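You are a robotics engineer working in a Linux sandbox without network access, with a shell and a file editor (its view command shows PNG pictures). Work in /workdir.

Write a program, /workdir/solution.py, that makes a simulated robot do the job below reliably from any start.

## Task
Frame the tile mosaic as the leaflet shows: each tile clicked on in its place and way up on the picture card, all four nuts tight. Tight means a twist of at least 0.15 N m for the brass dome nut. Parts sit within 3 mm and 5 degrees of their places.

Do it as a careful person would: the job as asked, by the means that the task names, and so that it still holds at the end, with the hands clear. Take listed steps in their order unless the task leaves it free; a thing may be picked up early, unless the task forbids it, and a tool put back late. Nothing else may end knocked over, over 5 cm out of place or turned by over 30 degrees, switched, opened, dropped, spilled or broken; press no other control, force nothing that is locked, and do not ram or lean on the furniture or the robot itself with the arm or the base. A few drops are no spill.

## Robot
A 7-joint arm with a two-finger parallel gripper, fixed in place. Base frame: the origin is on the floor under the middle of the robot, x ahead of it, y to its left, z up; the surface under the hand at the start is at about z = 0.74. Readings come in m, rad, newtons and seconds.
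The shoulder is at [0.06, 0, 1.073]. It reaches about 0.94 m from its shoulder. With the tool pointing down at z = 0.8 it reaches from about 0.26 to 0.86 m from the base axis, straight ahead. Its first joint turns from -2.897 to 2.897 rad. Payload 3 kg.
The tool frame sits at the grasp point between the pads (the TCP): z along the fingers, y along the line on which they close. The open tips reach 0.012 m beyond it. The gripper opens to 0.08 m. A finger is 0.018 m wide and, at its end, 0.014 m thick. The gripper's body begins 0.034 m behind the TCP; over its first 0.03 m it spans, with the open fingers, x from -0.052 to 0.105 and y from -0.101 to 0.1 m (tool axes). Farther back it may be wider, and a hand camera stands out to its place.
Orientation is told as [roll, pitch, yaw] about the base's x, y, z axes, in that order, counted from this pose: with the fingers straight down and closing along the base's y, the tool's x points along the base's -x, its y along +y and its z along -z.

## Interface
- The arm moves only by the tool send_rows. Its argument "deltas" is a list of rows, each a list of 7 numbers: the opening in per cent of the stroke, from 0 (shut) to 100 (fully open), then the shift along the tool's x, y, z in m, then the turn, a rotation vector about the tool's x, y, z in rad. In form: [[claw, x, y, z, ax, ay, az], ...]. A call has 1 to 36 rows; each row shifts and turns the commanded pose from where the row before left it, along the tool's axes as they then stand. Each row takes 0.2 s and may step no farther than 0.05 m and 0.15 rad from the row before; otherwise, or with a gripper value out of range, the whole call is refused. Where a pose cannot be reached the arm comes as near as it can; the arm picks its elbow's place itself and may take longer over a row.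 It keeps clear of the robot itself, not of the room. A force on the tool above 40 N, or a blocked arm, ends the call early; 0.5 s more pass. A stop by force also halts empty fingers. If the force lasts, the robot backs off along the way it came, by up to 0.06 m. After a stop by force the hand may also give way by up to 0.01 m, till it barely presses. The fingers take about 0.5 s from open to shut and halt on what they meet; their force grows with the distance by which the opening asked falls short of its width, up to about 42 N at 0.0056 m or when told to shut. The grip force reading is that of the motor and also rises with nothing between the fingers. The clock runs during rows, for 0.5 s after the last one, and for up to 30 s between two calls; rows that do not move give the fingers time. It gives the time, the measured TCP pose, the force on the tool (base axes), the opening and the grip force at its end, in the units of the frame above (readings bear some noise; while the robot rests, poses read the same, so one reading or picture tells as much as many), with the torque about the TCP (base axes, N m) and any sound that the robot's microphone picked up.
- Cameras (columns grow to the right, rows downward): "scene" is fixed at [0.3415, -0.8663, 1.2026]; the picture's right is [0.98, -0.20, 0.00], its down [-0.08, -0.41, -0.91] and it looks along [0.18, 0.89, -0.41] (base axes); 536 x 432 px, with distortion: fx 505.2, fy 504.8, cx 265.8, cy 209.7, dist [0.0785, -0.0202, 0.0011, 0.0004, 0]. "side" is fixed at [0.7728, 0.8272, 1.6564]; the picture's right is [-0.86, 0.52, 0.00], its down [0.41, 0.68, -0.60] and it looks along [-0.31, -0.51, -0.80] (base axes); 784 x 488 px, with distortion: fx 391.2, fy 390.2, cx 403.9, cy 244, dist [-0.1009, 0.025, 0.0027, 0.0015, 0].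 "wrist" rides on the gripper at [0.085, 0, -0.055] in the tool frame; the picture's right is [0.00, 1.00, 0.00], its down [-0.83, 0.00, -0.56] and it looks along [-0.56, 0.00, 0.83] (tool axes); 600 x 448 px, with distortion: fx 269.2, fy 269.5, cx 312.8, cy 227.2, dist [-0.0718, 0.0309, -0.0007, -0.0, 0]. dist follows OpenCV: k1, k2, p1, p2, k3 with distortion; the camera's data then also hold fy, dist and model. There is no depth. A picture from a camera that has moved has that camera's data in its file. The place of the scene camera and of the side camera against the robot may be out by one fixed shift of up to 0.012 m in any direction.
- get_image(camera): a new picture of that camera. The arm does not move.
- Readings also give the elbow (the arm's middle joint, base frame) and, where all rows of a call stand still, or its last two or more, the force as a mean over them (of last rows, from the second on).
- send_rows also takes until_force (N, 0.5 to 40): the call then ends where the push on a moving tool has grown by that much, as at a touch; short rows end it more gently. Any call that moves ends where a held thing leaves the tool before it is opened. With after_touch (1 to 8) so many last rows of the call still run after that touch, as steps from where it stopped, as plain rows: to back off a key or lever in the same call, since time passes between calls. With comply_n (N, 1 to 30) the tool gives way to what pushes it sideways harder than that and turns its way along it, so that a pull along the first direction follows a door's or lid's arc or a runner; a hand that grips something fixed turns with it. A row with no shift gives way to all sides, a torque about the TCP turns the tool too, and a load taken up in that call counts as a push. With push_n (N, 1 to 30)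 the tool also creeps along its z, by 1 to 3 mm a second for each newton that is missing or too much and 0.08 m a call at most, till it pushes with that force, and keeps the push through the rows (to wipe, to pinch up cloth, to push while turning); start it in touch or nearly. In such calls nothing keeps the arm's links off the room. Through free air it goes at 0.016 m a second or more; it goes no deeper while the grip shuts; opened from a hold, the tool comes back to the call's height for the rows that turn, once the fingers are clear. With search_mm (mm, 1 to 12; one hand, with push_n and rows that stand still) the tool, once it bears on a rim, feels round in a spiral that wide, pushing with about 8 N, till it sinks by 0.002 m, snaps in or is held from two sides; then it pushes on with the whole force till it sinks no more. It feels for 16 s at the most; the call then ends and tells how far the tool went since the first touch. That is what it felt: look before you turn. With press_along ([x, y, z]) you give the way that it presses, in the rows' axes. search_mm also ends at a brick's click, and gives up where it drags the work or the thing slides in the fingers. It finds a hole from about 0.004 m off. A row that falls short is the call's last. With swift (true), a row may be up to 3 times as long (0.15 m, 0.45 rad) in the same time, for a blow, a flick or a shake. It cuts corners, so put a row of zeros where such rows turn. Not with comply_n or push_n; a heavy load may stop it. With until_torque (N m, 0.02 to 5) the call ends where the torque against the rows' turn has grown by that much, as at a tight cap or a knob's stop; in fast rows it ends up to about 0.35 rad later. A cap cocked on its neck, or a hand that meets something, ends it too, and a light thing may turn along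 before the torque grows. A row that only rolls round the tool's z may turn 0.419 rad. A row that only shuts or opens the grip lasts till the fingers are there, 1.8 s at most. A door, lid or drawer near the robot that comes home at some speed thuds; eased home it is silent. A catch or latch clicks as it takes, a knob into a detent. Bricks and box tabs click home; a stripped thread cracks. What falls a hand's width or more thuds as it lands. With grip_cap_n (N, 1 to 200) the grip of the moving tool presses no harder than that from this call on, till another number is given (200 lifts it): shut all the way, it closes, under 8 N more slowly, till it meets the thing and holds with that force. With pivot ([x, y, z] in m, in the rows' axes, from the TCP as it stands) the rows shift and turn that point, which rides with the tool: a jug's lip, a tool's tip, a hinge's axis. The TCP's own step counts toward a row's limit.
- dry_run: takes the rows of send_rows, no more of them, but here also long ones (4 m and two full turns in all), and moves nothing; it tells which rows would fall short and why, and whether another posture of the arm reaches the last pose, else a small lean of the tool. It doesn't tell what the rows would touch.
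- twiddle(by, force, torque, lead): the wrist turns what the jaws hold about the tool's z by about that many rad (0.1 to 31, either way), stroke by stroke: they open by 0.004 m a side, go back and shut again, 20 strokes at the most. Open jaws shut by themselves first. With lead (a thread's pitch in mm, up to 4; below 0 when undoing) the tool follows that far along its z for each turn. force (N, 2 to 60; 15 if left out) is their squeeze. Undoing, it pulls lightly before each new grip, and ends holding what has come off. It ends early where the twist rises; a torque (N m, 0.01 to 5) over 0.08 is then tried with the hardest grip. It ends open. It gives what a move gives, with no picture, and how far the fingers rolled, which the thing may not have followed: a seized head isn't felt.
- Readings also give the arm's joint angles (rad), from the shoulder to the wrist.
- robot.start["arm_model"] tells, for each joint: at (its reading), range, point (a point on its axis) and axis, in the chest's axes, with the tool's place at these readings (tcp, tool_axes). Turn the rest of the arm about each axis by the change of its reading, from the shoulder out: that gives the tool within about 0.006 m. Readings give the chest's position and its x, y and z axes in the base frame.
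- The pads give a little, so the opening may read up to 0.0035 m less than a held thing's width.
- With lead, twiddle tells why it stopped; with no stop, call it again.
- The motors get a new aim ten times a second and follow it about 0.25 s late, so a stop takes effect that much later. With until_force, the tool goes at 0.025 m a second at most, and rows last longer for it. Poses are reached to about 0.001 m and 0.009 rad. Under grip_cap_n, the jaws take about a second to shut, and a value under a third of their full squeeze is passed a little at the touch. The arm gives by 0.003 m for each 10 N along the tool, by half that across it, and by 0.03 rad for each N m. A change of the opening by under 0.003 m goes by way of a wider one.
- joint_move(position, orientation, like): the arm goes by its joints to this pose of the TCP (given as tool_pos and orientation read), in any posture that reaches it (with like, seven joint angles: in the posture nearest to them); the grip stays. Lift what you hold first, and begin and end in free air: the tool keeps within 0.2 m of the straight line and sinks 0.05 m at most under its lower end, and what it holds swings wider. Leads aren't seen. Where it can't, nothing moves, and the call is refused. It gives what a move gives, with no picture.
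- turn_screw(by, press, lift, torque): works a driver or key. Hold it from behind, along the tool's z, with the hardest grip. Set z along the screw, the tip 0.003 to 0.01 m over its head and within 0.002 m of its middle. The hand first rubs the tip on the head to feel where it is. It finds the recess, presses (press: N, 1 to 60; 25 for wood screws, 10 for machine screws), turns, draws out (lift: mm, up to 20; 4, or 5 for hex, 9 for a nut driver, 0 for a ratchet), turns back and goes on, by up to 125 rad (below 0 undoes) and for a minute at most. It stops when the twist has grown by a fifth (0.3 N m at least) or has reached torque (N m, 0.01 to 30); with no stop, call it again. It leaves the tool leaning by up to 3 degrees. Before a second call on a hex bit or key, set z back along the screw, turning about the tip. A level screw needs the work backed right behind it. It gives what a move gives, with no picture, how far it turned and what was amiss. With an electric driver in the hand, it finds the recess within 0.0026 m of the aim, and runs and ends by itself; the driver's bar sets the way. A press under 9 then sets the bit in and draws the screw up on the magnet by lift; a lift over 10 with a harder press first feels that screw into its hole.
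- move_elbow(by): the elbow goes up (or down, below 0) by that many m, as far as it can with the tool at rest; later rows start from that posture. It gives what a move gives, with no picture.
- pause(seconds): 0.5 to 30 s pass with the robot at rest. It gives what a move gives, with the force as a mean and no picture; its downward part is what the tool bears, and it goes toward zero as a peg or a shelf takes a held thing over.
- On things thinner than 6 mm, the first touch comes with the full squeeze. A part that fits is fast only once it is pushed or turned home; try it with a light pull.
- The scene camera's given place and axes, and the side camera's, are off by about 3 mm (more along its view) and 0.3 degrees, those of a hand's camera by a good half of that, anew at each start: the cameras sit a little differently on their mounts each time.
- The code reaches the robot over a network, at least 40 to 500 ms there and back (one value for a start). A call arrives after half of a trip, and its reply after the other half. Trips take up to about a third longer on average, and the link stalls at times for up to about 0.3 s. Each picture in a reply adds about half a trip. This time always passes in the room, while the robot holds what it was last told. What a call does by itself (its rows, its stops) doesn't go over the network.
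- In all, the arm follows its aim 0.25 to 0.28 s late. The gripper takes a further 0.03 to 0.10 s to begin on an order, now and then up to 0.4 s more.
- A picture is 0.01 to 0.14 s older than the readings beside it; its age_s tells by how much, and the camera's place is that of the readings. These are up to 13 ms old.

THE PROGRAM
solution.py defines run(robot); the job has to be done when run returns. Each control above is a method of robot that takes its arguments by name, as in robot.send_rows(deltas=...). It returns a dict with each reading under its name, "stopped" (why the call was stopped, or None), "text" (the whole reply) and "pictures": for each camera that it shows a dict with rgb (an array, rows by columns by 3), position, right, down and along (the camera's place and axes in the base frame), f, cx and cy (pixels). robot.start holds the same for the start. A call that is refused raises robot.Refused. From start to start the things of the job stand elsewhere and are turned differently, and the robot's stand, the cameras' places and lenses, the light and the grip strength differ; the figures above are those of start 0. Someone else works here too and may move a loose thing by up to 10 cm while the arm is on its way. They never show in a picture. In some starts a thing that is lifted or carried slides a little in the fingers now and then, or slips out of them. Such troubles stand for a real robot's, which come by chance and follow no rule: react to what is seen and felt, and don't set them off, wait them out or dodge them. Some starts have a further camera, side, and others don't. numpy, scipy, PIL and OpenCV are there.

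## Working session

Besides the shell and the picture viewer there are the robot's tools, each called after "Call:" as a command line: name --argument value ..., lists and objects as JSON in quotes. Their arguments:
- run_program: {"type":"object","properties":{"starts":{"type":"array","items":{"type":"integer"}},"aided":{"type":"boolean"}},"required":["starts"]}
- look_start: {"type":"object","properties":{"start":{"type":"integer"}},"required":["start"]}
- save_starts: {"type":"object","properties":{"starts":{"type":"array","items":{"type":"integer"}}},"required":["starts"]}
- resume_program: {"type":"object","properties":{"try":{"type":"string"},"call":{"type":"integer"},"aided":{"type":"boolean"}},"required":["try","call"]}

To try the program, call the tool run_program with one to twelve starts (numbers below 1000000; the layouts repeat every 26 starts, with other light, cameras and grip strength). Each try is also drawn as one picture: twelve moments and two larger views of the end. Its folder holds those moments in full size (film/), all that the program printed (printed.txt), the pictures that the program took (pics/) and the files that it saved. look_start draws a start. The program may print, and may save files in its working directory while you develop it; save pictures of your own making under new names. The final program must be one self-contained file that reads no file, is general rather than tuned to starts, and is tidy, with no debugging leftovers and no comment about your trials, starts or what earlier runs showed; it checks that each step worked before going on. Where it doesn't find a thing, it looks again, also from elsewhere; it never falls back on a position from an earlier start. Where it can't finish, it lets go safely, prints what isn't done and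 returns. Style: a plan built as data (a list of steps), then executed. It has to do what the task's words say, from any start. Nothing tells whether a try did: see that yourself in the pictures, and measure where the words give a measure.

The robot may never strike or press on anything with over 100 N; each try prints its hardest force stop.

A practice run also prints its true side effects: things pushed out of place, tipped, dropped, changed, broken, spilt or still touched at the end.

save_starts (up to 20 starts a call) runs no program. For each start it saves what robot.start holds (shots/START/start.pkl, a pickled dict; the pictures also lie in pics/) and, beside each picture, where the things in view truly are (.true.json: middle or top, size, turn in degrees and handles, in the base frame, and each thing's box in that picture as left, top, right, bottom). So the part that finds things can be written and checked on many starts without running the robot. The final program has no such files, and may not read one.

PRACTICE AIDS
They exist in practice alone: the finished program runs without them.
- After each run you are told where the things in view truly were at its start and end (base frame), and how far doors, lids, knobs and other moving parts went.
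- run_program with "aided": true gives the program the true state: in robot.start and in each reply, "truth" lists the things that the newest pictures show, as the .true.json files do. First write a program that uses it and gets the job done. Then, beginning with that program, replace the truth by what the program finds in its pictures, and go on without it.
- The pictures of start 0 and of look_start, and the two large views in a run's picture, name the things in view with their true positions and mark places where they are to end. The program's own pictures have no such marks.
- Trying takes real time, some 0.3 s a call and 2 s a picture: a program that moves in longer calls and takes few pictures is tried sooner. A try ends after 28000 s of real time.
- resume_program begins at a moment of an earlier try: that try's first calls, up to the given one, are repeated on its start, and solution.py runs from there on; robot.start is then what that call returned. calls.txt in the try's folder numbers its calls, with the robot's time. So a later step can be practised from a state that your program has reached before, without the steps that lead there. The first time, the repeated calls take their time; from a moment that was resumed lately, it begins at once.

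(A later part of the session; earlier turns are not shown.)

```bash
cd /workdir; grep -E "^  T|^STEP|confirm|Troub|STOP|stopped" runs/046_start235/log.txt | grep -v "long frame" | cut -c1-200 | head -80
```

```text
  T start short frame rail [0.524, 0.283, 0.768] 0.0 3 [0.752, 0.783]
  T start short frame rail [0.522, -0.148, 0.75] -1.0 0 [0.74, 0.76]
STEP lay the right rail 0
  [18] send until_force=6 n=22 claw=0.0 sum=[-0.1  0.1 25.6] | t 530.3 [0.5244, -0.0852, 0.7731] [-0.003, 0.007, 3.136] F [0.1, -0.4, 1.8] M [-0.04, -0.11, 0.07] w 0.0209 stopped in row 22: the force 
confirm the right rail 0.97 [0.2088 0.099  0.3588] [-0.1579 -3.2208 -1.5098]
  T rails short frame rail [0.524, 0.283, 0.768] 0.0 3 [0.752, 0.783]
  T rails short frame rail [0.525, -0.085, 0.762] 0.0 0 [0.752, 0.772]
STEP put on the bottom left nut 22
  [32] send until_force=6 n=8 claw=0.0 sum=[ 0. -0.  9.] | t 556.1 [0.4408, 0.2841, 0.7918] [0.0, -0.003, -2.274] F [0.3, -1.4, -0.2] M [-0.02, -0.04, 0.0] w 0.0209 stopped in row 8: the force on the 
confirm the bottom left nut 0.98 [-0.4591  0.0638 -0.2338] [ 0.8907 -0.086  -0.0291]
  T nut on short frame rail [0.525, 0.283, 0.768] 0.0 3 [0.752, 0.783]
  T nut on short frame rail [0.525, -0.085, 0.762] 0.0 0 [0.752, 0.772]
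STEP tighten the bottom left nut 35
  T roll short frame rail [0.525, 0.282, 0.767] 0.0 3 [0.752, 0.783]
  T roll short frame rail [0.525, -0.085, 0.762] 0.0 0 [0.752, 0.772]
  [46] send until_torque=0.1 n=18 claw=0.0 sum=[0.  0.  0.8] | t 583.3 [0.4401, 0.2834, 0.7861] [-0.003, -0.005, 2.163] F [-1.3, 0.4, 0.5] M [-0.03, 0.01, 0.04] w 0.0211 stopped in row 8: the torque g
  T roll short frame rail [0.526, 0.283, 0.767] 0.0 3 [0.752, 0.783]
  T roll short frame rail [0.525, -0.085, 0.762] 0.0 0 [0.752, 0.772]
  [51] send until_torque=0.2 n=21 claw=0.0 sum=[0.  0.  0.5] | t 591.8 [0.4395, 0.2842, 0.7858] [-0.007, -0.002, 2.257] F [-1.8, -1.1, 0.3] M [-0.02, 0.01, 0.02] w 0.0207 stopped in row 14: the torque
  T roll short frame rail [0.526, 0.283, 0.767] 0.0 3 [0.752, 0.783]
  T roll short frame rail [0.525, -0.085, 0.762] 0.0 0 [0.752, 0.772]
  [57] send until_torque=0.2 n=21 claw=0.0 sum=[0.  0.  0.5] | t 601.9 [0.4401, 0.2846, 0.7856] [-0.007, -0.002, 2.391] F [-2.0, 2.3, 0.4] M [-0.08, 0.04, 0.01] w 0.0208 stopped in row 13: the torque 
  T roll short frame rail [0.527, 0.283, 0.767] 0.0 3 [0.752, 0.783]
  T roll short frame rail [0.525, -0.085, 0.762] 0.0 0 [0.752, 0.772]
  T roll short frame rail [0.526, 0.284, 0.762] 0.0 0 [0.752, 0.772]
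  T roll short frame rail [0.524, -0.085, 0.762] 0.0 0 [0.752, 0.772]
  T roll short frame rail [0.525, 0.284, 0.762] 0.0 0 [0.752, 0.772]
  T roll short frame rail [0.524, -0.085, 0.762] 0.0 0 [0.752, 0.772]
  T roll short frame rail [0.525, 0.284, 0.762] 0.0 0 [0.752, 0.772]
  T roll short frame rail [0.524, -0.085, 0.762] 0.0 0 [0.752, 0.772]
confirm the bottom left nut 0.6 [ 0.2695  0.0775 -0.7436] [ 0.1178 -0.8069 -0.0257]
  T end short frame rail [0.525, 0.284, 0.762] 0.0 0 [0.752, 0.772]
  T end short frame rail [0.524, -0.085, 0.762] 0.0 0 [0.752, 0.772]
```

```bash
cd /workdir
grep -h "Trouble" runs/037_*/log.txt runs/045_*/log.txt | sed 's/Trouble with "[^"]*": //' | sort | uniq -c | sort -rn
python3 - <<'F'
import glob,re,numpy as np,collections
Q=collections.defaultdict(list)
for f in glob.glob('runs/037_*/log.txt')+glob.glob('runs/045_*/log.txt'):
    step=''
    for l in open(f):
        if l.startswith('STEP'): step=l.split()[1]
        m=re.match(r'confirm (.*?) ([0-9.]+) \[',l)
        if m:
            n=m.group(1); k='tile' if 'tile' in n else 'nut' if 'nut' in n else 'short' if ('left' in n or 'right' in n) else 'long'
            Q[k,step].append(float(m.group(2)))
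for k,v in sorted(Q.items()): print(k,len(v),np.round(np.percentile(v,[0,1,5,10,25,50]),2))
F
cat src/b_view.py
```

```text
      9 the nut does not go down into its place.
      7 the part has slipped from the jaws.
      3 the jaws shut to 0.000 m, not on the tile.
      2 a finger met something beside the tile.
      1 the nut does not sit right.
      1 the long rail does not lie as it did.
('long', 'lay') 48 [0.85 0.85 0.88 0.91 0.94 0.96]
('long', 'look') 46 [0.9  0.9  0.92 0.94 0.96 0.99]
('nut', 'look') 123 [0.   0.   0.   0.   0.58 0.79]
('nut', 'put') 103 [0.19 0.25 0.35 0.69 0.81 0.9 ]
('nut', 'tighten') 98 [0.42 0.52 0.66 0.71 0.79 0.85]
('short', 'lay') 52 [0.3  0.36 0.46 0.62 0.84 0.9 ]
('short', 'look') 54 [0.   0.   0.   0.   0.85 0.9 ]
('tile', 'click') 240 [0.8  0.82 0.88 0.91 0.95 0.98]
('tile', 'look') 470 [0.67 0.76 0.84 0.88 0.94 0.97]
# ---------------------------------------------------------------- pictures

class Eye:
    """Calibration of the wrist camera: its true mount, and the shift of its reported place against the tool's."""

    def __init__(self):
        self.mount = CAMERA
        self.shifts = []
        self.shift = np.zeros(3)

    def view(self, picture, reading):
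        view = View(self, picture, reading["width"])
        self.shifts.append((view.reported @ inverse(CAMERA))[:3, 3] - reading["tool_pos"])
        self.shift = np.median(self.shifts, axis=0)
        return view


def read_pixels(image, pixels):
    """The image, interpolated at pixel coordinates of any shape."""
    flat = np.clip(pixels, -1e4, 1e4).reshape(-1, 2).astype(np.float32)
    padded = np.pad(flat, ((0, -len(flat) % 1024), (0, 0))).reshape(-1, 1024, 2)
    values = cv2.remap(image, padded, None, cv2.INTER_LINEAR, borderMode=cv2.BORDER_REPLICATE)
    return values.reshape(-1, *image.shape[2:])[:len(flat)].reshape(pixels.shape[:-1] + image.shape[2:])


class View:
    """One picture of the wrist camera."""

    def __init__(self, eye, picture, opening):
        self.eye = eye
        self.rgb = np.asarray(picture["rgb"], np.float32)
        u, _, vt = np.linalg.svd(np.array([picture["right"], picture["down"], picture["along"]], float).T)
        self.reported = pose(picture["position"], u @ vt)
        self.focal = np.array([picture["f"], picture.get("fy", picture["f"])])
        self.centre = np.array([picture["cx"], picture["cy"]])
        self.distortion = np.array(picture.get("dist", np.zeros(5)), float)
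        smooth = cv2.GaussianBlur(16 * np.sqrt(self.rgb), (0, 0), 0.6)
        self.slopes = [cv2.Scharr(smooth, -1, dx, 1 - dx, scale=1 / 32) for dx in (1, 0)]
        self.clear = self.clear_of_hand(opening)

    @property
    def tool(self):
        return pose(-self.eye.shift) @ self.reported @ inverse(CAMERA)

    @property
    def camera(self):
        return self.tool @ self.eye.mount

    def clear_of_hand(self, opening):
        """Mask of the pixels that neither the fingers nor the gripper's body cover."""
        mask = np.zeros(self.rgb.shape[:2], np.uint8)
        mask[3:-3, 4:-3] = 1
        to_camera = inverse(self.eye.mount)
        inner = opening / 2 + 0.0015
        pieces = [lattice([-0.009, 0.009], [inner, inner + 0.0135], [0.0125, -0.011]),
                  np.vstack([lattice([-0.0105, 0.0105], [inner + 0.002, inner + 0.016], [-0.009]),
                             lattice([-0.012, 0.012], [inner + 0.003, inner + 0.028], [-0.024, -0.04])])]
        for piece, side in itertools.product(pieces, (1, -1)):
            corners = self.pixels(apply(to_camera, piece * (1, side, 1)))
            cv2.fillConvexPoly(mask, cv2.convexHull(np.round(corners).astype(np.int32)), 0)
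        mask[int(self.pixels(apply(to_camera, (0.019, 0, -0.034)))[1]):] = 0
        return mask

    def pixels(self, points):
        """Pixels of points given in the camera's frame."""
        depth = np.maximum(points[..., 2], 1e-3)
        x, y = points[..., 0] / depth, points[..., 1] / depth
        k1, k2, p1, p2, k3 = self.distortion
        r = np.minimum(x * x + y * y, 4.0)
        scale = 1 + r * (k1 + r * (k2 + r * k3))
        bent = [x * scale + 2 * p1 * x * y + p2 * (r + 2 * x * x), y * scale + p1 * (r + 2 * y * y) + 2 * p2 * x * y]
        return np.stack(bent, -1) * self.focal + self.centre

    def project(self, points):
        return self.pixels(apply(inverse(self.camera), points))

    def shows(self, pixels):
        return read_pixels(self.clear, np.round(pixels)) > 0

    def sees(self, points):
        return self.shows(self.project(points))

    def colours(self, points, step):
        """Colours at points about a step apart, and which of the points are in sight."""
        pixels = self.project(points)
        seen = self.shows(pixels)
        ranges = np.linalg.norm(points[seen] - self.camera[:3, 3], axis=-1)
        spacing = step * self.focal[0] / np.median(ranges) if seen.any() else 1.0
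        image = cv2.GaussianBlur(self.rgb, (0, 0), 0.4 * spacing) if spacing > 1.3 else self.rgb
        return read_pixels(image, pixels), seen

    def ray(self, pixels):
        """Directions, in the base frame, of the rays through pixels."""
        matrix = np.array([[self.focal[0], 0, self.centre[0]], [0, self.focal[1], self.centre[1]], [0, 0, 1]])
        ideal = cv2.undistortPoints(np.array(pixels, float).reshape(-1, 1, 2), matrix, self.distortion)[:, 0]
        return unit(np.c_[ideal, np.ones(len(ideal))]) @ self.camera[:3, :3].T


def plane(frame, xs, ys, z):
    """A raster of points at height z in the frame; its rows go with y and its columns with x."""
    return apply(frame, lattice(ys, xs, [z])[:, [1, 0, 2]]).reshape(len(ys), len(xs), 3)


# ---------------------------------------------------------------- measuring by edges

def outline(view, edges, to_camera, solid, creases):
    """The edge samples of a body that the view shows: points in the body's frame and their normals in the picture.

    The solid, in the body's frame too, hides what lies behind it. Without edges the body is a nut.
    """
    eye = inverse(to_camera)[:3, 3]
    if edges is None:
        angles = np.linspace(0, 2 * np.pi, 48, endpoint=False)
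        normals = np.c_[np.cos(angles), np.sin(angles)]
        points = NUT_SKIN[np.argmax(view.pixels(apply(to_camera, NUT_SKIN)) @ normals.T, axis=0)]
    else:
        facing = np.einsum("nfk,nk->nf", edges[:, 2:], unit(eye - edges[:, 0]))
        wanted = (facing.max(1) > 0.03) & ((facing.min(1) < 0.03) | (creases & (facing.min(1) > 0.25)))
        points, tangents = edges[wanted, 0], edges[wanted, 1]
        along = unit(view.pixels(apply(to_camera, points + 1e-4 * tangents)) - view.pixels(apply(to_camera, points)))
        normals = along[:, ::-1] * (1, -1)
    if not len(points):
        return points, normals
    keep = view.shows(view.pixels(apply(to_camera, points))) & ~hidden_by(solid, eye, points)
    return points[keep], normals[keep]


def edge_strength(view, pixels, normals):
    """How sharply the colour changes along the normals."""
    along = normals[..., ::-1] * (1, -1)
    slope = sum(read_pixels(image, pixels + side * along) * normals[..., axis, None]
                for side in (-1.2, 0, 1.2) for axis, image in enumerate(view.slopes))
    return np.linalg.norm(slope, axis=-1) / 3


def nearest_edges(view, pixels, normals, reach):
    """For each pixel the offset along its normal to the best edge within reach, and whether there is one."""
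    offsets = np.linspace(-1, 1, 25) * reach[:, None]
    strength = edge_strength(view, pixels[:, None] + offsets[..., None] * normals[:, None], normals[:, None])
    peaks = (strength[:, 1:-1] >= strength[:, :-2]) & (strength[:, 1:-1] > strength[:, 2:])
    merit = peaks * strength[:, 1:-1] * np.exp(-1.5 * np.linspace(-1, 1, 25)[1:-1] ** 2)
    rows, best = np.arange(len(pixels)), merit.argmax(1) + 1
    near = np.clip(strength - 0.7 * strength[rows, best, None], 0, None)
    near *= np.abs(offsets - offsets[rows, best, None]) < 1.3
    offset = (near * offsets).sum(1) / (near.sum(1) + 1e-9)
    found = (merit.max(1) > 0) & (strength[rows, best] > 3.0)
    return offset, found & view.shows(pixels + offset[:, None] * normals)


def fit_edges(views, edges, to_camera, spread, reaches, solid=()):
    """The parameters that lay a body's edges on those in the views, and the share of them that is confirmed.

    to_camera(parameters, view) is the body's pose in that camera; spread is each parameter's prior deviation from 0;
    reaches are the distances, in m, over which edges are sought in one round after the other.
    """
    spread = np.array(spread, float)
    free = np.flatnonzero(spread)
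    values, support = np.zeros(len(spread)), 0.0
    for reach in reaches:
        matches, sought = [], 0
        for view in views:
            frame = to_camera(values, view)
            points, normals = outline(view, edges, frame, solid, creases=reach < 0.002)
            if len(points):
                seen = apply(frame, points)
                pixels = view.pixels(seen)
                window = np.maximum(reach * view.focal[0] / seen[:, 2], 2.0)
                offset, found = nearest_edges(view, pixels, normals, window)
                target = (pixels * normals).sum(1) + offset
                matches.append((view, points[found], normals[found], target[found], window[found]))
                sought += len(points)
        if sum(len(match[1]) for match in matches) < 12:
            return values, 0.0

        def misses(trial):
            return np.concatenate([(view.pixels(apply(to_camera(trial, view), points)) * normals).sum(1) - target
                                   for view, points, normals, target, _ in matches])

        scale = 0.25 * np.concatenate([match[4] for match in matches])
        for _ in range(4):
            miss = misses(values)
            slopes = np.array([(misses(values + 1e-5 * step) - miss) / 1e-5 for step in np.eye(len(values))[free]]).T
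            weighted = slopes.T / (1 + (miss / scale) ** 2)
            values[free] -= np.linalg.solve(weighted @ slopes + np.diag(spread[free] ** -2),
                                            weighted @ miss + values[free] / spread[free] ** 2)
        support = np.sum(np.abs(misses(values)) < 1.0) / sought
    return values, support


LYING = (0.004, 0.004, 0, 0, 0, 0.1)
LOOSE = (0.004, 0.004, 0.004, 0.1, 0.1, 0.1)


def measure(views, part, spread=LYING, others=(), reaches=(0.004, 0.003, 0.0015, 0.001)):
    """The part with its pose fitted to the views; its quality is the share of its edges that they confirm."""
    own = [part] if part.kind in RAILS else []
    solid = [(inverse(part.pose) @ frame, half) for other in [*own, *others] for frame, half in other.solid()]
    middle = pose(part.middle())
    about_middle = inverse(middle) @ part.pose
    change, support = fit_edges(views, part.kind.edges, lambda x, view: inverse(view.camera) @ middle @ nudge(x) @ about_middle,
                                spread, reaches, solid)
    return Part(part.kind, middle @ nudge(change) @ about_middle, support, part.cell)


def measure_with_care(views, part, others):
    """A poor fit may have caught on a gleam or a shadow; it is then begun anew from places all round."""
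    found = measure(views, part, LYING, others, (0.007, 0.004, 0.002, 0.001))
    if found.quality > 0.85:
        return found
    best = max((measure(views, part.moved(pose(shift)), LYING, others, (0.003, 0.002, 0.001, 0.001))
                for shift in lattice(span(0.004, 0.004), span(0.004, 0.004), [0])), key=lambda fit: fit.quality)
    return best if best.quality > found.quality + 0.1 else found
```

```bash
cd /workdir; cat src/e_bench.py; sed -n 1,140p src/f_grasp.py; cat replay.py
```

```text
# ---------------------------------------------------------------- the work place

class Bench:
    """What is known of the table: the board, the parts on and beside it, the bare places and the stands behind."""
    XS, YS = span(0.72, CELL), span(0.4, CELL)
    STAND_SLOPE, STAND_HEIGHT = 0.44, 0.29

    def __init__(self, board):
        self.frame = flat_pose(*board[:3, 3], yaw_of(board))    # stays as it is; its y points away from the robot
        self.board = board
        self.fitted = {}                                        # place -> part, in the board's frame
        self.loose = []
        self.misses = []                                        # poses of the tool at which a part could not be taken
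        self.doubted = []                                       # spots at which a part was seen but could not be had
        self.matcher = None
        self.bare = np.zeros((len(self.YS), len(self.XS)), bool)
        self.table = self.bare.copy()
        self.stand_foot = np.full(len(self.XS), 0.125)

    def board_solid(self):
        """The board with all that is on it, in its own frame."""
        blocks = [BOARD_BLOCK]
        blocks += [((x, y, top / 2), (side, side, top)) for x, y in STUDS
                   for side, top in ((STUD_SIDE, STUD_TOP), (PLINTH_SIDE, SEAT_HEIGHT))]
        blocks += [((x, y, BOLT_TOP / 2), (0.006, 0.006, BOLT_TOP)) for x, y in BOLTS]
        return ([(pose(centre), np.array(size) / 2) for centre, size in blocks]
                + [block for part in self.fitted.values() for block in part.solid()])

    def solid(self, *left_out):
        """All that a finger might meet, but for the table, the stands and the loose parts that are left out."""
        return ([(self.frame @ pose(centre), np.array(size) / 2) for centre, size in CLEATS]
                + [(self.board @ frame, half) for frame, half in self.board_solid()]
                + [block for part in self.loose if part not in left_out for block in part.solid()])

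    def parts(self):
        return [part.moved(self.board) for part in self.fitted.values()] + self.loose

    def board_edges(self):
        tiles = {place.cell: part for place, part in self.fitted.items() if place.kind is TILE}
        return np.vstack([BOARD_EDGES] + [moved_edges(tiles[cell].pose, TILE.edges) if cell in tiles
                                          else moved_edges(pose((x, y, SEAT_HEIGHT)), STUD_EDGES)
                                          for cell, (x, y) in enumerate(STUDS)])

    def measure_board(self, views, spread=(0.002, 0.002, 0, 0, 0, 0.01), reaches=(0.003, 0.0015, 0.001), held=None):
        """Fit the board anew, for it has play in its jig; returns the share of its edges that the views confirm."""
        solid = self.board_solid() + (held.moved(inverse(self.board)).solid() if held else [])
        change, support = fit_edges(views, self.board_edges(), lambda x, view: inverse(view.camera) @ self.board @ nudge(x),
                                    spread, reaches, solid)
        if support > 0.4:
            self.board = self.board @ nudge(change)
        return support

    def stand_clearance(self, points):
        """How far the points stay in front of the leaflet and the card, which lean away from the board."""
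        x, y, z = apply(inverse(self.frame), points).T
        gap = np.interp(x, self.XS, self.stand_foot) + self.STAND_SLOPE * z - y
        return np.maximum(gap, z - self.STAND_HEIGHT).min()

    def resample(self, view, height):
        """The view laid on a level raster: colours, tints against the table's, and what is in sight."""
        rgb, seen = view.colours(plane(self.frame, self.XS, self.YS, height), CELL)
        x, y = np.meshgrid(np.abs(self.XS), self.YS)
        table = seen & (x < 0.55) & (y > -0.24) & (y < 0.125) & ((x > 0.215) | (y < -0.115))
        tints = tint(rgb)
        return rgb, tints - np.median(tints[table] if table.any() else tints[seen], axis=0), seen

    def spot_of(self, part):
        return apply(inverse(self.frame), part.middle())[:2]

    def cells(self, points):
        """Rows and columns of points in the raster."""
        x, y, _ = apply(inverse(self.frame), points).T
        return tuple(np.clip(np.round((values - axis[0]) / CELL).astype(int), 0, len(axis) - 1)
                     for values, axis in ((y, self.YS), (x, self.XS)))

    def relief(self):
        """Raster of the heights of the board and of the parts that are known."""
        heights = np.zeros(self.table.shape, np.float32)
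        blocks = [apply(frame, lattice(*zip(-half, half))) for frame, half in self.solid()]
        for corners in sorted(blocks, key=lambda corners: corners[:, 2].max()):
            rim = cv2.convexHull(np.int32(self.cells(corners)[::-1]).T.copy())
            cv2.fillConvexPoly(heights, rim, corners[:, 2].max() - self.frame[2, 3])
        return heights

    def map_table(self, views):
        """Note where the table shows bare, and where the stands rise from it."""
        for view in views:
            _, tints, seen = self.resample(view, 0)
            self.bare |= seen & (np.abs(box_mean(tints, 3) - (0, 0.05, -0.1)) < (0.07, 0.1, 0.5)).all(-1)
        _, labels, sizes, _ = cv2.connectedComponentsWithStats(cv2.morphologyEx(np.uint8(self.bare), cv2.MORPH_OPEN, disc(2)))
        table = (labels > 0) & (sizes[labels, cv2.CC_STAT_AREA] * CELL ** 2 > 0.015)
        stands = cv2.morphologyEx(np.uint8(~table & (self.YS > 0.12)[:, None]), cv2.MORPH_OPEN, np.ones((39, 21), np.uint8))
        on_table = table[(self.YS > -0.2) & (self.YS < 0.12)].mean(0) > 0.1
        foot = np.where(stands.any(0) & (on_table | (np.abs(self.XS) < 0.4)), self.YS[stands.argmax(0)], self.YS[-1])
        self.stand_foot = cv2.erode(foot[None], np.ones((1, 15), np.uint8))[0]
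        self.table |= table

    def spot_parts(self, view):
        """Rough poses of the parts that the view shows, as if they lay on the table."""
        rgb, tints, seen = self.resample(view, TILE_HEIGHT)
        seen = seen & (self.YS[:, None] < self.stand_foot)
        eye = apply(inverse(self.frame), view.camera[:3, 3])

        def lying(kind, height, row, column, yaw, *more):
            spot = np.array([self.XS[0] + CELL * column, self.YS[0] + CELL * row, TILE_HEIGHT])
            x, y, _ = eye + (spot - eye) * (eye[2] - height) / (eye[2] - TILE_HEIGHT)
            return Part(kind, self.frame @ flat_pose(x, y, 0, yaw), *more)

        return ([lying(TILE, TILE_HEIGHT, *tile) for tile in self.matcher.spot(rgb, cv2.erode(np.uint8(seen), disc(11)) > 0)]
                + [lying(kind, 0.012, *rail) for kind, *rail in spot_rails(brownness(tints), seen)]
                + [lying(NUT, 0.008, *nut) for nut in spot_nuts(brassiness(tints), cv2.erode(np.uint8(seen), disc(6)))])

    def doubts(self, part):
        return sum(np.linalg.norm(part.middle() - spot) < 0.012 for spot in self.doubted)

    def lacking(self, kind):
        """How many parts of this kind are neither on the board nor known to lie about."""
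        return kind.count - sum(part.kind is kind for part in [*self.fitted.values(), *self.loose])

    def take_stock(self, views):
        """Add to the loose parts those that the views show, where their edges bear them out and nothing else is."""
        spotted = [(part, view) for view in views for part in self.spot_parts(view)]
        for part, view in sorted(spotted, key=lambda pair: (KINDS.index(pair[0].kind), -pair[0].quality)):
            known = [other.cell for other in [*self.fitted.values(), *self.loose] if other.kind is TILE]
            core = part.moved(pose((0, 0, 0.006))).footprint(-0.008)
            if not self.lacking(part.kind) or part.cell in known or distance_to(self.solid(), core).min() < 0.001:
                continue
            found = measure([view], part, reaches=(0.006, 0.004, 0.002, 0.001))
            if found.quality > max(0.3, {TILE: 2.2 - 2 * part.quality, NUT: 0.5}.get(part.kind, 1.1 - part.quality)):
                self.loose.append(found)
                under = np.zeros(self.table.shape, np.uint8)
                under[self.cells(found.footprint())] = 1
                self.table |= cv2.dilate(under, disc(9)) > 0

    def lying_flat(self, part):
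        """The part set level on the table if that is how it lies, as is likely where it has nothing to lean on; else None."""
        flat = Part(part.kind, flat_pose(*part.middle()[:2], self.frame[2, 3], yaw_of(part.pose)), part.quality, part.cell)
        around = flat.moved(pose((0, 0, 0.006))).footprint()
        slack = 2 if min(distance_to(self.solid(), around).min(), self.stand_clearance(around)) > 0.005 else 1
        level = tilt_of(part.pose) < slack * (0.35 if part.kind is NUT else 0.1)
        return flat if level and part.pose[2, 3] < self.frame[2, 3] + slack * 0.004 else None

    def seat_under(self, part, place):
        """The part's pose on the board if it sits in the place, be it a nut that is not screwed down; else None."""
        on_board = inverse(self.board) @ part.pose
        if part.kind is NUT:
            height = on_board[2, 3] - place.seat[2, 3]
            on_bolt = apart(on_board, place.seat) < 0.003 and tilt_of(on_board) < 0.25 and height < THREAD_LENGTH + 0.002
            return raised(place.seat, np.clip(height, 0, THREAD_LENGTH)) if on_bolt else None
        misses = [(seat, inverse(seat) @ on_board) for seat in place.seats()]
        return next((seat for seat, miss in misses
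                     if np.linalg.norm(miss[:3, 3]) < 0.003 and np.linalg.norm(turn_of(miss)) < 0.08), None)

    def bears(self, part):
        """Whether there is table or jig under the part."""
        under = part.footprint(0.01)
        jig = (np.abs(apply(inverse(self.frame), under)[:, :2]) < np.array(BOARD_SIZE[:2]) / 2 + 0.03).all(1)
        return (self.table[self.cells(under)] | jig).mean() > 0.9

    def has_room(self, part, margin):
        """Whether the part could lie there, on the table and clear of everything else by the margin."""
        around = part.moved(pose((0, 0, 0.006))).footprint(margin)
        return (self.table[self.cells(around)].mean() > 0.97 and self.stand_clearance(around) > 0.02
                and distance_to(self.solid(), around).min() > 0.005)


# ---------------------------------------------------------------- choosing grips

HOVER = 0.075       # height above a grip from which the part is looked at
CARRY = 0.062       # height of a carried part's underside above the table
RELEASE = 0.01      # by how much the jaws open to let go


@dataclass
class Grasp:
    """A way to set the fingers on a part, with the seat on the board that it suits or the stroke that drags the part."""
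    part: Part
    tool: np.ndarray
    opening: float
    cost: float
    seat: np.ndarray = None
    stroke: np.ndarray = None


def finger_points(opening):
    """Points on each finger, with its side of the gripper's body, in the tool's frame."""
    inner = opening / 2
    finger = np.vstack([lattice(span(FINGER_WIDTH / 2, 0.0045), inner + np.linspace(0, FINGER_THICKNESS, 3), [TIP, 0.002]),
                        lattice(span(0.011, 0.011), [inner + 0.026], [-0.024]),
                        lattice([-0.035, 0.035], np.linspace(0, 0.102, 7), [-0.034]),
                        lattice([-0.052, 0.06, 0.08, 0.105], [0, 0.015, 0.03], [-0.034])])
    return np.array([finger, finger * (1, -1, 1)])


def finger_room(solid, tool, opening):
    """How far each finger, with its side of the gripper's body, stays from the solid."""
    near = [(frame, half) for frame, half in solid if apart(frame, tool) < 0.13 + half.max()]
    return distance_to(near, apply(tool, finger_points(opening))).min(1)


def shortfall(room, wanted):
    return 100 * np.maximum(wanted - room, 0).sum()


def by_tips(tips, yaw, lean, bank=0.0):
    return flat_pose(*tips, yaw) @ pose(turn=(bank, 0, 0)) @ hand_pose((0, 0, 0), 0, lean) @ pose((0, 0, -TIP))


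def stances(part):
    """Frames at the part's middle, z about up and y along a line on which the jaws can hold it, with its size in each."""
    kind = part.kind
    for turn, over in itertools.product(sides(kind), np.arange(4) * np.pi / 2):
        relabel = pose(turn=(over, 0, 0) if kind in RAILS else (0, over, 0))
        frame = part.pose @ flat_pose(0, 0, kind.size[2] / 2, turn) @ relabel
        if frame[2, 2] > 0.65 and abs(frame[2, 1]) < (0.2 if kind is NUT else 0.75):
            yield frame, np.abs(kind.size @ relabel[:3, :3])


def grips_on(part, table, leans, twists):
    """Poses of the tool on the part, each with the width across the jaws and how awkward it is.

    A twist is a skew and a bank against the part's sides, which the jaws take out as they shut.
    """
    kind = part.kind
    offsets = {TILE: span(0.014, 0.007), NUT: [0], SHORT_RAIL: span(0.04, 0.02), LONG_RAIL: span(0.08, 0.02)}[kind]
    for (frame, size), offset, depth, lean, (skew, cant) in itertools.product(stances(part), offsets, kind.grip_depths, leans, twists):
        slope = np.arcsin(frame[2, 1])
        bank = np.clip(slope, -0.35, 0.35) + cant
        width = (size[1] / np.cos(skew) + (FINGER_WIDTH + 2 * abs(offset)) * np.tan(abs(skew))
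                 + size[2] * abs(np.sin(bank - slope)))
        tips = apply(frame @ flat_pose(0, 0, 0, skew), (offset, 0, size[2] / 2 - depth))
        tool = by_tips(tips, np.arctan2(-frame[0, 1], frame[1, 1]) + skew, lean, bank)
        tool = raised(tool, max(0, table + 0.002 - apply(tool, finger_points(width + 0.018))[..., 2].min()))
        pads = apply(inverse(frame) @ tool, [(0, -size[1] / 2, TIP), (0, size[1] / 2, TIP)])
        if pads[:, 2].max() < size[2] / 2 - 0.0035 and abs(offset) < size[0] / 2:
            yield tool, width, (2 * abs(lean) + 3 * abs(skew) + 3 * abs(cant) + abs(bank) + 2 * abs(offset) / kind.size[0]
                                + 100 * (kind.grip_depths[0] - depth) * (0.6 if kind in RAILS else 2))


def usable(bench, tool):
    """Whether the hand can come down to this pose from above, clear of the stands."""
    return in_reach(tool) and in_reach(raised(tool, HOVER)) and bench.stand_clearance(apply(tool, HAND)) > 0.003


def takings(bench, solid, part, leans=(0,), twists=((0, 0),)):
    """The ways to take the part for which there is reach and room beside the solid."""
    for tool, width, cost in grips_on(part, bench.frame[2, 3], leans, twists):
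        if usable(bench, tool) and not any(apart(tool, miss) < 0.03 and abs(tool[:3, 1] @ miss[:3, 1]) > 0.95
                                           for miss in bench.misses):
            cost += shortfall(bench.stand_clearance(apply(tool, HAND)), 0.015) + shortfall(reach_left(tool), 0.014)
            for slack, price in ((0.018, 0), (0.008, 0.25)):
                room = finger_room(solid, tool, width + slack).min() if width + slack <= STROKE else 0
                if room > 0.001:
                    yield Grasp(part, tool, width + slack, cost + price + shortfall(room, 0.006))
                if room > 0.006:
                    break


def gripped(part, tool):
    """The part, in the tool's frame, once the jaws have squared it and drawn it to their middle."""
    lying = inverse(tool) @ part.pose
    across = lying[1, :3]
    across = unit(across * ((1, 1, 0) if part.kind is NUT else np.abs(across) == np.abs(across).max()))
    held = Part(part.kind, pose(turn=np.cross(lying[:3, :3] @ across, (0, 1, 0))) @ lying, cell=part.cell)
    return held.moved(pose((0, -held.middle()[1], 0)))


def release_height(solid, tool, opening, play):
    """By how much, within the play, the tool has to rise for the jaws to have room to open; None if that is not enough."""
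    lifts = np.linspace(0, play, int(play / 0.001) + 2)
    wanted = min(0.0015, finger_room(solid, raised(tool, play), opening).min())
    return next(lift for lift in lifts if finger_room(solid, raised(tool, lift), opening).min() >= wanted) if wanted else None


def grasp_to_fit(bench, part, place, hand):
    """The best upright grip that serves to put the part in its place, or None."""
    solid = [(bench.board @ frame, half) for frame, half in bench.board_solid()]
    options = []
    for grasp, seat in itertools.product(takings(bench, bench.solid(part), part), place.seats()):
        tool = bench.board @ seat @ inverse(part.pose) @ grasp.tool
        if in_reach(tool) and in_reach(raised(tool, CARRY)):
            room = 1.0 if part.kind is NUT else finger_room(solid, tool, part.kind.size[1] + LEAST_OPENING / 2)
            hemmed_in = np.min(room) < 0.006 and release_height(solid, tool, part.kind.size[1] + RELEASE, place.lead) is None
            cost = (grasp.cost + hemmed_in + shortfall(room, 0.006) + shortfall(bench.stand_clearance(apply(tool, HAND)), 0.012)
                    + 0.03 * abs(roll_of(grasp.tool) - roll_of(hand))
                    + part.kind.size[0] * abs(roll_of(tool) - roll_of(grasp.tool)))
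            options.append(Grasp(part, grasp.tool, grasp.opening, cost, seat))
    return min(options, key=lambda grasp: grasp.cost, default=None)


RELEASES = np.array([hand_pose((0, 0, 0), 0, lean, bank) for lean, bank in lattice(np.arange(-7, 25) / 20, span(1.0, 0.05))])


def best_release(held):
    """How to lean and bank the hand so that a rail comes to lie level, any other part right way up or on the way to that.

    Returns the tool's pose over the origin of a table that the part or the hand just touches, and how poor that is.
    """
    up = RELEASES[:, 2, :3]
    hand = np.vstack([HAND, *finger_points(held.kind.size[1] + 0.02)])
    heights = np.maximum(-(up @ held.corners().T).min(1), 0.002 - (up @ hand.T).min(1))
    tilts = np.arccos(np.clip(up @ held.pose[:3, 2], -1, 1))
    costs = 0.2 * tilts + 8 * (heights + up @ held.middle())
    if held.kind in RAILS:
        costs += 3 * (np.abs(up @ held.pose[:3, 0]) + np.abs(up[:, 1]))
    else:
import glob, pickle, cv2, numpy as np
def load(d):
    L=pickle.load(open(d+'/rec.pkl','rb'))
    files=iter(sorted(glob.glob(d+'/pics/*_wrist.png'),key=lambda f:int(f.split('/')[-1].split('_')[0])))
    for n,(k,a,r) in enumerate(L):
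        if 'wrist' in r['pictures']: p=r['pictures']['wrist']; p['file']=next(files); p['rgb']=cv2.imread(p['file'])[...,::-1].copy()
    return L
def views(d,eye):
    out={}
    for n,(k,a,r) in enumerate(load(d)):
        if 'tool_pos' in r: last=r
        if 'wrist' in r['pictures']: out[n]=eye.view(r['pictures']['wrist'],last)
    return out
class End(BaseException): pass
class Replay:
    class Refused(Exception): pass
    def __init__(s,d,stop=None): s.L=load(d); s.start=s.L[0][2]; s.n=0; s.stop=stop
    def __getattr__(s,k):
        def f(**a):
            s.n+=1
            if s.n>=len(s.L) or s.L[s.n][0]!=k or s.n==s.stop: raise End(f'at {s.n}: wanted {k}')
            return s.L[s.n][2]
        return f
```

```bash
cd /workdir; sed -n 140,302p src/f_grasp.py; cat ed.py; grep -h -E "^confirm the (left|right) rail" runs/037_*/log.txt runs/045_*/log.txt | awk '$5<0.8 && $5>0' | head -20
```

```text
    else:
        costs += np.maximum(tilts - 0.45, 0) + up[:, 1] ** 2
    best = costs.argmin()
    return raised(RELEASES[best], heights[best]), costs[best]


def grasp_to_fetch(bench, part):
    """The least awkward grip on a part that has to be moved or turned over before it can be fitted, or None."""
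    twists = {TILE: lattice(span(0.4, 0.2), [0]), NUT: [(0, 0)]}.get(part.kind, lattice([0], span(0.3, 0.15)))
    options = takings(bench, bench.solid(part), part, (-0.35, -0.15, 0, 0.15, 0.3, 0.45, 0.58, 0.7), twists)
    return min(options, key=lambda grasp: grasp.cost + 10 * best_release(gripped(part, grasp.tool))[1], default=None)


def presses_on(part):
    """Poses of the tool, each with an opening, that set both finger tips on top of the part."""
    for (frame, size), lean, share in itertools.product(stances(part), (0, 0.25, -0.25, 0.5), (0, 0.15, -0.15)):
        if (size[0] >= size[1] or part.kind is NUT) and (share == 0 or part.kind in RAILS):
            top, lowest_edge = apply(frame, (share * size[0], 0, size[2] / 2)), (np.sign(lean) * FINGER_WIDTH / 2, 0, 0)
            for skew in span(1.2, 0.4) if part.kind is NUT else [0]:
                yield by_tips(top, yaw_of(frame) + np.pi / 2 + skew, lean) @ pose(lowest_edge), np.clip(size[0] - 0.04, 0, 0.06)


def can_slide(bench, solid, part, stroke):
    """Whether the part can slide along the stroke, on the table and clear of the solid and the stands."""
    rim = Part(part.kind, flat_pose(*part.middle(), yaw_of(part.pose)) if part.kind in RAILS
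               else part.pose @ pose((0, 0, part.kind.size[2] / 2))).footprint(-0.004)
    swept = np.vstack([rim + share * stroke for share in np.linspace(0, 1, int(np.linalg.norm(stroke) / 0.006))[1:]])
    moved = part.moved(pose(stroke))
    return distance_to(solid, swept).min() > 0.002 and bench.stand_clearance(moved.corners()) > 0.01 and bench.bears(moved)


def can_follow(bench, solid, tool, opening, stroke):
    """Whether the hand has reach and room all along the stroke."""
    tools = [pose(share * stroke) @ tool for share in np.linspace(0, 1, int(np.linalg.norm(stroke) / 0.018) + 2)]
    return all(usable(bench, tool) and finger_room(solid, tool, opening).min() > 0.002 for tool in tools)


def way_to_roll(bench, rail):
    """How the finger tips can roll a rail on the table a quarter turn toward the right way up, or None.

    They press on its upper edge and draw that forward, for they hold on it better than it does on the table.
    """
    solid = bench.solid(rail)
    for (frame, size), offset in itertools.product(stances(rail), (0, 0.02, -0.02, 0.04, -0.04)):
        ahead = unit(frame[:3, 1] * (1, 1, 0))
        on_table = frame[2, 2] > 0.985 and frame[2, 3] < bench.frame[2, 3] + size[2] / 2 + 0.004
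        edge = flat_pose(*apply(frame, (offset, size[1] / 2, size[2] / 2)), yaw_of(frame))
        tool = edge @ hand_pose((0, 0, 0), 0, 0, -0.3) @ pose((0, 0.006, -TIP))
        if (on_table and tilt_of(rail.pose) > 1 and ahead @ rail.pose[:3, 2] < 0.5 and can_slide(bench, solid, rail, 0.025 * ahead)
                and all(can_follow(bench, solid, raised(tool, -drop), 0, 0.021 * ahead) for drop in (0, 0.015))):
            return Grasp(rail, tool, 0.0, 0.0, stroke=0.021 * ahead)
    return None


def way_to_drag(bench, part):
    """How the finger tips can drag a part that cannot be gripped, or one that hems it in, until it can; or None."""
    movers = [other for other in bench.loose if other is part or distance_to(other.solid(), part.corners()).min() < 0.03
              or distance_to(part.solid(), other.corners()).min() < 0.03]

    def grip_cost(mover, stroke):
        moved = mover.moved(pose(stroke))
        grips = (takings(bench, bench.solid(part), moved) if mover is part
                 else takings(bench, bench.solid(part, mover) + moved.solid(), part))
        return min((grasp.cost for grasp in grips), default=2.0)

    for length in (0.025, 0.05, 0.09):
        options = []
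        for mover, angle in itertools.product(movers, np.arange(16) * np.pi / 8):
            solid = bench.solid(mover)
            stroke = apply(flat_pose(0, 0, 0, yaw_of(bench.frame) + angle), (length, 0, 0))
            if can_slide(bench, solid, mover, stroke) and (cost := grip_cost(mover, stroke)) < 1.0:
                press = next((press for press in presses_on(mover) if can_follow(bench, solid, *press, stroke)), None)
                if press:
                    options.append(Grasp(mover, *press, cost + grip_cost(mover, 0.7 * stroke), stroke=stroke))
        if options:
            return min(options, key=lambda grasp: grasp.cost)
    return None


def way_to_draw_near(bench, part):
    """How the finger tips, leaning far out, can draw a part that lies at the end of the arm's reach nearer; or None."""
    solid, inward = bench.solid(part), bearing(part.middle()) + np.pi
    if in_reach(hand_pose(part.middle(), inward)) or tilt_of(part.pose) > 0.1:
        return None
    spots = sorted(part.moved(pose((0, 0, part.kind.size[2]))).footprint(-0.008),
                   key=lambda spot: np.linalg.norm(spot - part.middle()))
    for length, veer in itertools.product((0.06, 0.03), (0, 0.5, -0.5, 1, -1)):
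        stroke = apply(flat_pose(0, 0, 0, inward + veer), (length, 0, 0))
        for spot in spots if can_slide(bench, solid, part, stroke) else ():
            tool = by_tips(spot, inward, 0.7) @ pose((FINGER_WIDTH / 2, 0, 0))
            if can_follow(bench, solid, tool, 0, stroke):
                return Grasp(part, tool, 0.0, 0.0, stroke=stroke)
    return None


def spot_to_lay(bench, held, hand):
    """The tool's pose that sets the held part down on a free place nearby, within easy reach; or None."""
    release, solid = best_release(held)[0], bench.solid()
    now, lying = held.moved(hand), held.moved(release)
    to_spot = inverse(flat_pose(*lying.middle()[:2], 0, yaw_of(lying.pose) if held.kind in RAILS else 0)) @ release
    spots = apply(bench.frame, lattice(span(0.58, 0.02), span(0.26, 0.02), [0]))
    ranges = np.linalg.norm(spots[:, :2] - SHOULDER[:2], axis=1)
    spots = spots[(ranges > 0.33) & (ranges < 0.72) & bench.table[bench.cells(spots)]]
    spots = spots[np.argsort(np.linalg.norm(spots - now.middle(), axis=1))]
    awry = tilt_of(lying.pose) > 0.2
    for margin, spot in itertools.product((0.045, 0.022) if awry else (0.022,), spots):
        if held.kind in RAILS:
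            yaws = [yaw_of(now.pose), *(yaw_of(bench.frame) + np.arange(4) * np.pi / 2)]
            yaws.sort(key=lambda yaw: abs(wrap(yaw - yaw_of(now.pose))))
        else:
            yaws = bearing(spot) + np.array([roll_of(hand), 0, 1.2, -1.2])
        for yaw in yaws:
            laid = flat_pose(*spot, yaw)
            tool = laid @ to_spot
            if (usable(bench, tool) and bench.has_room(Part(held.kind, laid), margin)
                    and finger_room(solid, tool, held.kind.size[1] + 0.03).min() > margin - 0.017
                    and not (awry and held.kind in RAILS and not way_to_roll(bench, held.moved(tool)))):
                return tool
    return None


def best_way(bench, start, goal, held):
    """Poses to pass through that keep the hand and its load clear of the stands, and a nut off the gaps of the mosaic."""
    load = np.vstack([HAND, held.footprint()]) if held else HAND
    nut = held is not None and held.kind is NUT
    ways = [[goal]]
    if nut:
        (first, _, _), (last, y, z) = apply(inverse(bench.frame), [start[:3, 3], goal[:3, 3]])
        corners = apply(bench.frame, [(np.sign(x) * (BOLT_X + 0.06), y, z) for x, y in ((first, -0.14), (last, -0.14), (last, y))])
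        vias = [hand_pose(corner, bearing(corner) + roll_of(goal)) for corner in corners]
        ways += [vias[1:2] + [goal], vias[:2] + [goal], vias[2:] + [goal], vias[1:] + [goal], vias + [goal]]
    for back, up in ((0.06, 0), (0.12, 0), (0.12, 0.1), (0.2, 0.2)):
        shift = pose(bench.frame[:3, :3] @ (0, -back, up))
        ways += [[shift @ start, goal], [shift @ goal, goal], [shift @ start, shift @ goal, goal]]

    def merit(way):
        if not all(in_reach(via) for via in way[:-1]):
            return -1.0
        poses = [step for a, b in zip([start, *way], way) for step in route(a, b, 0.02)]
        over_mosaic = (np.abs(apply(inverse(bench.frame), [step[:3, 3] for step in poses])[:, :2]) < (0.175, 0.076)).all(1)
        return (min(0.015, bench.stand_clearance(np.vstack([apply(step, load) for step in poses])))
                - 0.004 * (nut and over_mosaic.any()))

    return max(ways, key=merit)


def widest_stroke(bench, point):
    """The rolls of the upright hand at this point between which it can turn within reach and clear of the stands."""
    rolls = np.arange(ROLL_RANGE[0] + 0.3, ROLL_RANGE[1] - 0.3, 0.05)
    tools = [hand_pose(point, bearing(point) + roll) for roll in rolls]
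    clearance = np.array([bench.stand_clearance(apply(tool, HAND)) if in_reach(tool) else -1 for tool in tools])
    free = clearance >= min(0.008, np.sort(clearance)[-16])
    runs = np.split(np.flatnonzero(free), np.flatnonzero(np.diff(np.flatnonzero(free)) > 1) + 1)
    return rolls[max(runs, key=len)[[0, -1]]]


def easiest_press(bench, point, hand):
    """The upright pose at this point, within reach and clear of the stands, that the hand has to roll least for."""
    tools = [hand_pose(point, yaw) for yaw in yaw_of(bench.frame) + np.arange(8) * np.pi / 4]
    return min(tools, key=lambda tool: 0.1 * abs(roll_of(tool) - roll_of(hand)) + shortfall(reach_left(tool), 0.02)
               + shortfall(bench.stand_clearance(apply(tool, HAND)), 0.025))


def sub(f,a,b,n=1):
    p='/workdir/src/'+f+'.py'; s=open(p).read(); assert s.count(a)==n,(f,s.count(a),a[:60]); open(p,'w').write(s.replace(a,b))
def between(f,a,b,new):
    p='/workdir/src/'+f+'.py'; s=open(p).read(); assert s.count(a)==1,(f,s.count(a),a); i=s.index(a); j=s.index(b,i+1) if b else len(s); open(p,'w').write(s[:i]+new+s[j:])
confirm the right rail 0.3 [-0.2954 -0.5265 -0.5287] [-4.07    3.7285 -5.4159]
confirm the right rail 0.42 [ 0.0325  1.8212 -0.1908] [-1.5038  0.0068  2.6935]
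confirm the right rail 0.55 [0.2894 0.5744 0.3855] [-8.9111 -1.0364  2.7803]
confirm the left rail 0.48 [-0.1917 -1.0184  0.1368] [0.5128 1.8586 9.3841]
confirm the left rail 0.43 [ 0.0949 -1.3305 -0.1155] [0.4844 1.3527 7.7706]
confirm the left rail 0.6 [ 0.0478  0.9878 -0.2543] [ 6.4873  3.3056 -2.5694]
confirm the right rail 0.69 [-0.2288  0.1155 -0.3665] [-5.5918  3.4557  4.0369]
confirm the right rail 0.78 [-0.54    0.7157  0.4069] [-0.6229  3.2679 -5.8656]
```

```bash
cd /workdir; grep -H -n -E "^confirm the (left|right) rail" runs/037_*/log.txt runs/045_*/log.txt | awk '$5<0.86 && $5>0' | cut -c6-140; for r in 037 045; do for f in runs/${r}_*/log.txt; do awk '/^STEP/{s=$0} /^release/ && s~/(left|right) rail/{printf "%.1f ", $2*1000}' $f; done; done; echo; for r in 037 045; do for f in runs/${r}_*/log.txt; do awk '/^STEP/{s=$0} /^release/ && s~/(top|bottom) rail/{printf "%.1f ", $2*1000}' $f; done; done
```

```text
037_start208/log.txt:516:confirm the right rail 0.3 [-0.2954 -0.5265 -0.5287] [-4.07    3.7285 -5.4159]
037_start208/log.txt:519:confirm the right rail 0.42 [ 0.0325  1.8212 -0.1908] [-1.5038  0.0068  2.6935]
037_start208/log.txt:522:confirm the right rail 0.55 [0.2894 0.5744 0.3855] [-8.9111 -1.0364  2.7803]
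037_start210/log.txt:519:confirm the right rail 0.8 [-0.6654  0.2041  0.4757] [0.1862 7.288  1.6563]
037_start210/log.txt:859:confirm the right rail 0.85 [-0.3696  0.0768 -0.4043] [11.4777 -0.6268 -1.4798]
037_start211/log.txt:534:confirm the left rail 0.48 [-0.1917 -1.0184  0.1368] [0.5128 1.8586 9.3841]
037_start211/log.txt:537:confirm the left rail 0.43 [ 0.0949 -1.3305 -0.1155] [0.4844 1.3527 7.7706]
037_start211/log.txt:540:confirm the left rail 0.6 [ 0.0478  0.9878 -0.2543] [ 6.4873  3.3056 -2.5694]
037_start211/log.txt:570:confirm the right rail 0.8 [-0.2838 -0.0366  0.0709] [ 0.2165  1.1388 -1.7896]
037_start225/log.txt:616:confirm the right rail 0.81 [-0.3914 -0.1777  0.2492] [-0.098  -4.0932 -2.1982]
037_start225/log.txt:963:confirm the left rail 0.8 [ 0.2043 -0.121  -0.4544] [ 9.6763 -0.0701  1.605 ]
037_start227/log.txt:863:confirm the right rail 0.84 [-0.2667  0.0046  0.0683] [-0.4453 -4.1804 -5.8819]
037_start227/log.txt:1204:confirm the right rail 0.8 [ 0.1714 -0.0943 -0.4531] [-11.2703   1.8845   3.7878]
045_start224/log.txt:451:confirm the right rail 0.84 [ 0.6334 -0.046   0.1303] [ 0.1794 -4.1895 -4.7223]
045_start224/log.txt:809:confirm the right rail 0.69 [-0.2288  0.1155 -0.3665] [-5.5918  3.4557  4.0369]
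045_start226/log.txt:602:confirm the right rail 0.85 [-0.4843 -0.5531 -0.5279] [ 0.5003 10.6773 -2.8706]
045_start234/log.txt:505:confirm the right rail 0.78 [-0.54    0.7157  0.4069] [-0.6229  3.2679 -5.8656]
045_start235/log.txt:371:confirm the left rail 0.8 [ 0.1171 -1.0165  1.0261] [ 0.673  -5.5403 -2.7618]
045_start237/log.txt:564:confirm the right rail 0.8 [ 0.104  -0.9421  0.3205] [ 0.8312 -1.6676 -3.556 ]
045_start237/log.txt:1035:confirm the left rail 0.84 [-0.5449 -0.3329 -0.4989] [ 9.115  -1.7831  4.8598]
045_start237/log.txt:1036:confirm the right rail 0.81 [-0.2174  0.2584 -0.5156] [-3.0558  3.8959  2.9372]
045_start241/log.txt:813:confirm the right rail 0.85 [ 0.2814  0.4912 -0.5012] [-8.4335  0.6717 -0.0629]
045_start243/log.txt:536:confirm the right rail 0.84 [ 0.0056  0.2147 -0.0472] [-0.1756  1.8669 -5.7985]
9.8 10.0 11.4 10.5 0.0 10.9 11.4 9.7 9.0 11.5 10.5 11.6 7.9 9.6 9.7 11.7 10.0 13.7 10.9 0.0 9.5 11.4 10.9 11.7 10.9 9.6 11.5 10.9 11.0 9.7 9.9 10.8 10.6 10.0 11.4 9.9 10.5 9.9 11.8 10.6 11.6 10.6 12.5 11.9 11.7 0.0 11.0 10.5 10.7 10.7 11.4 
10.9 11.7 10.7 9.8 11.8 11.8 9.8 11.9 10.9 10.8 9.7 9.7 11.8 11.8 10.9 11.7 10.8 11.8 9.9 10.9 10.9 10.9 11.0 11.0 10.9 10.6 10.7 10.8 10.7 10.7 10.8 10.8 11.9 11.8 9.9 10.9 12.8 10.8 10.7 10.9 12.0 10.7 10.7 9.8 10.7 6.0 11.7 
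```

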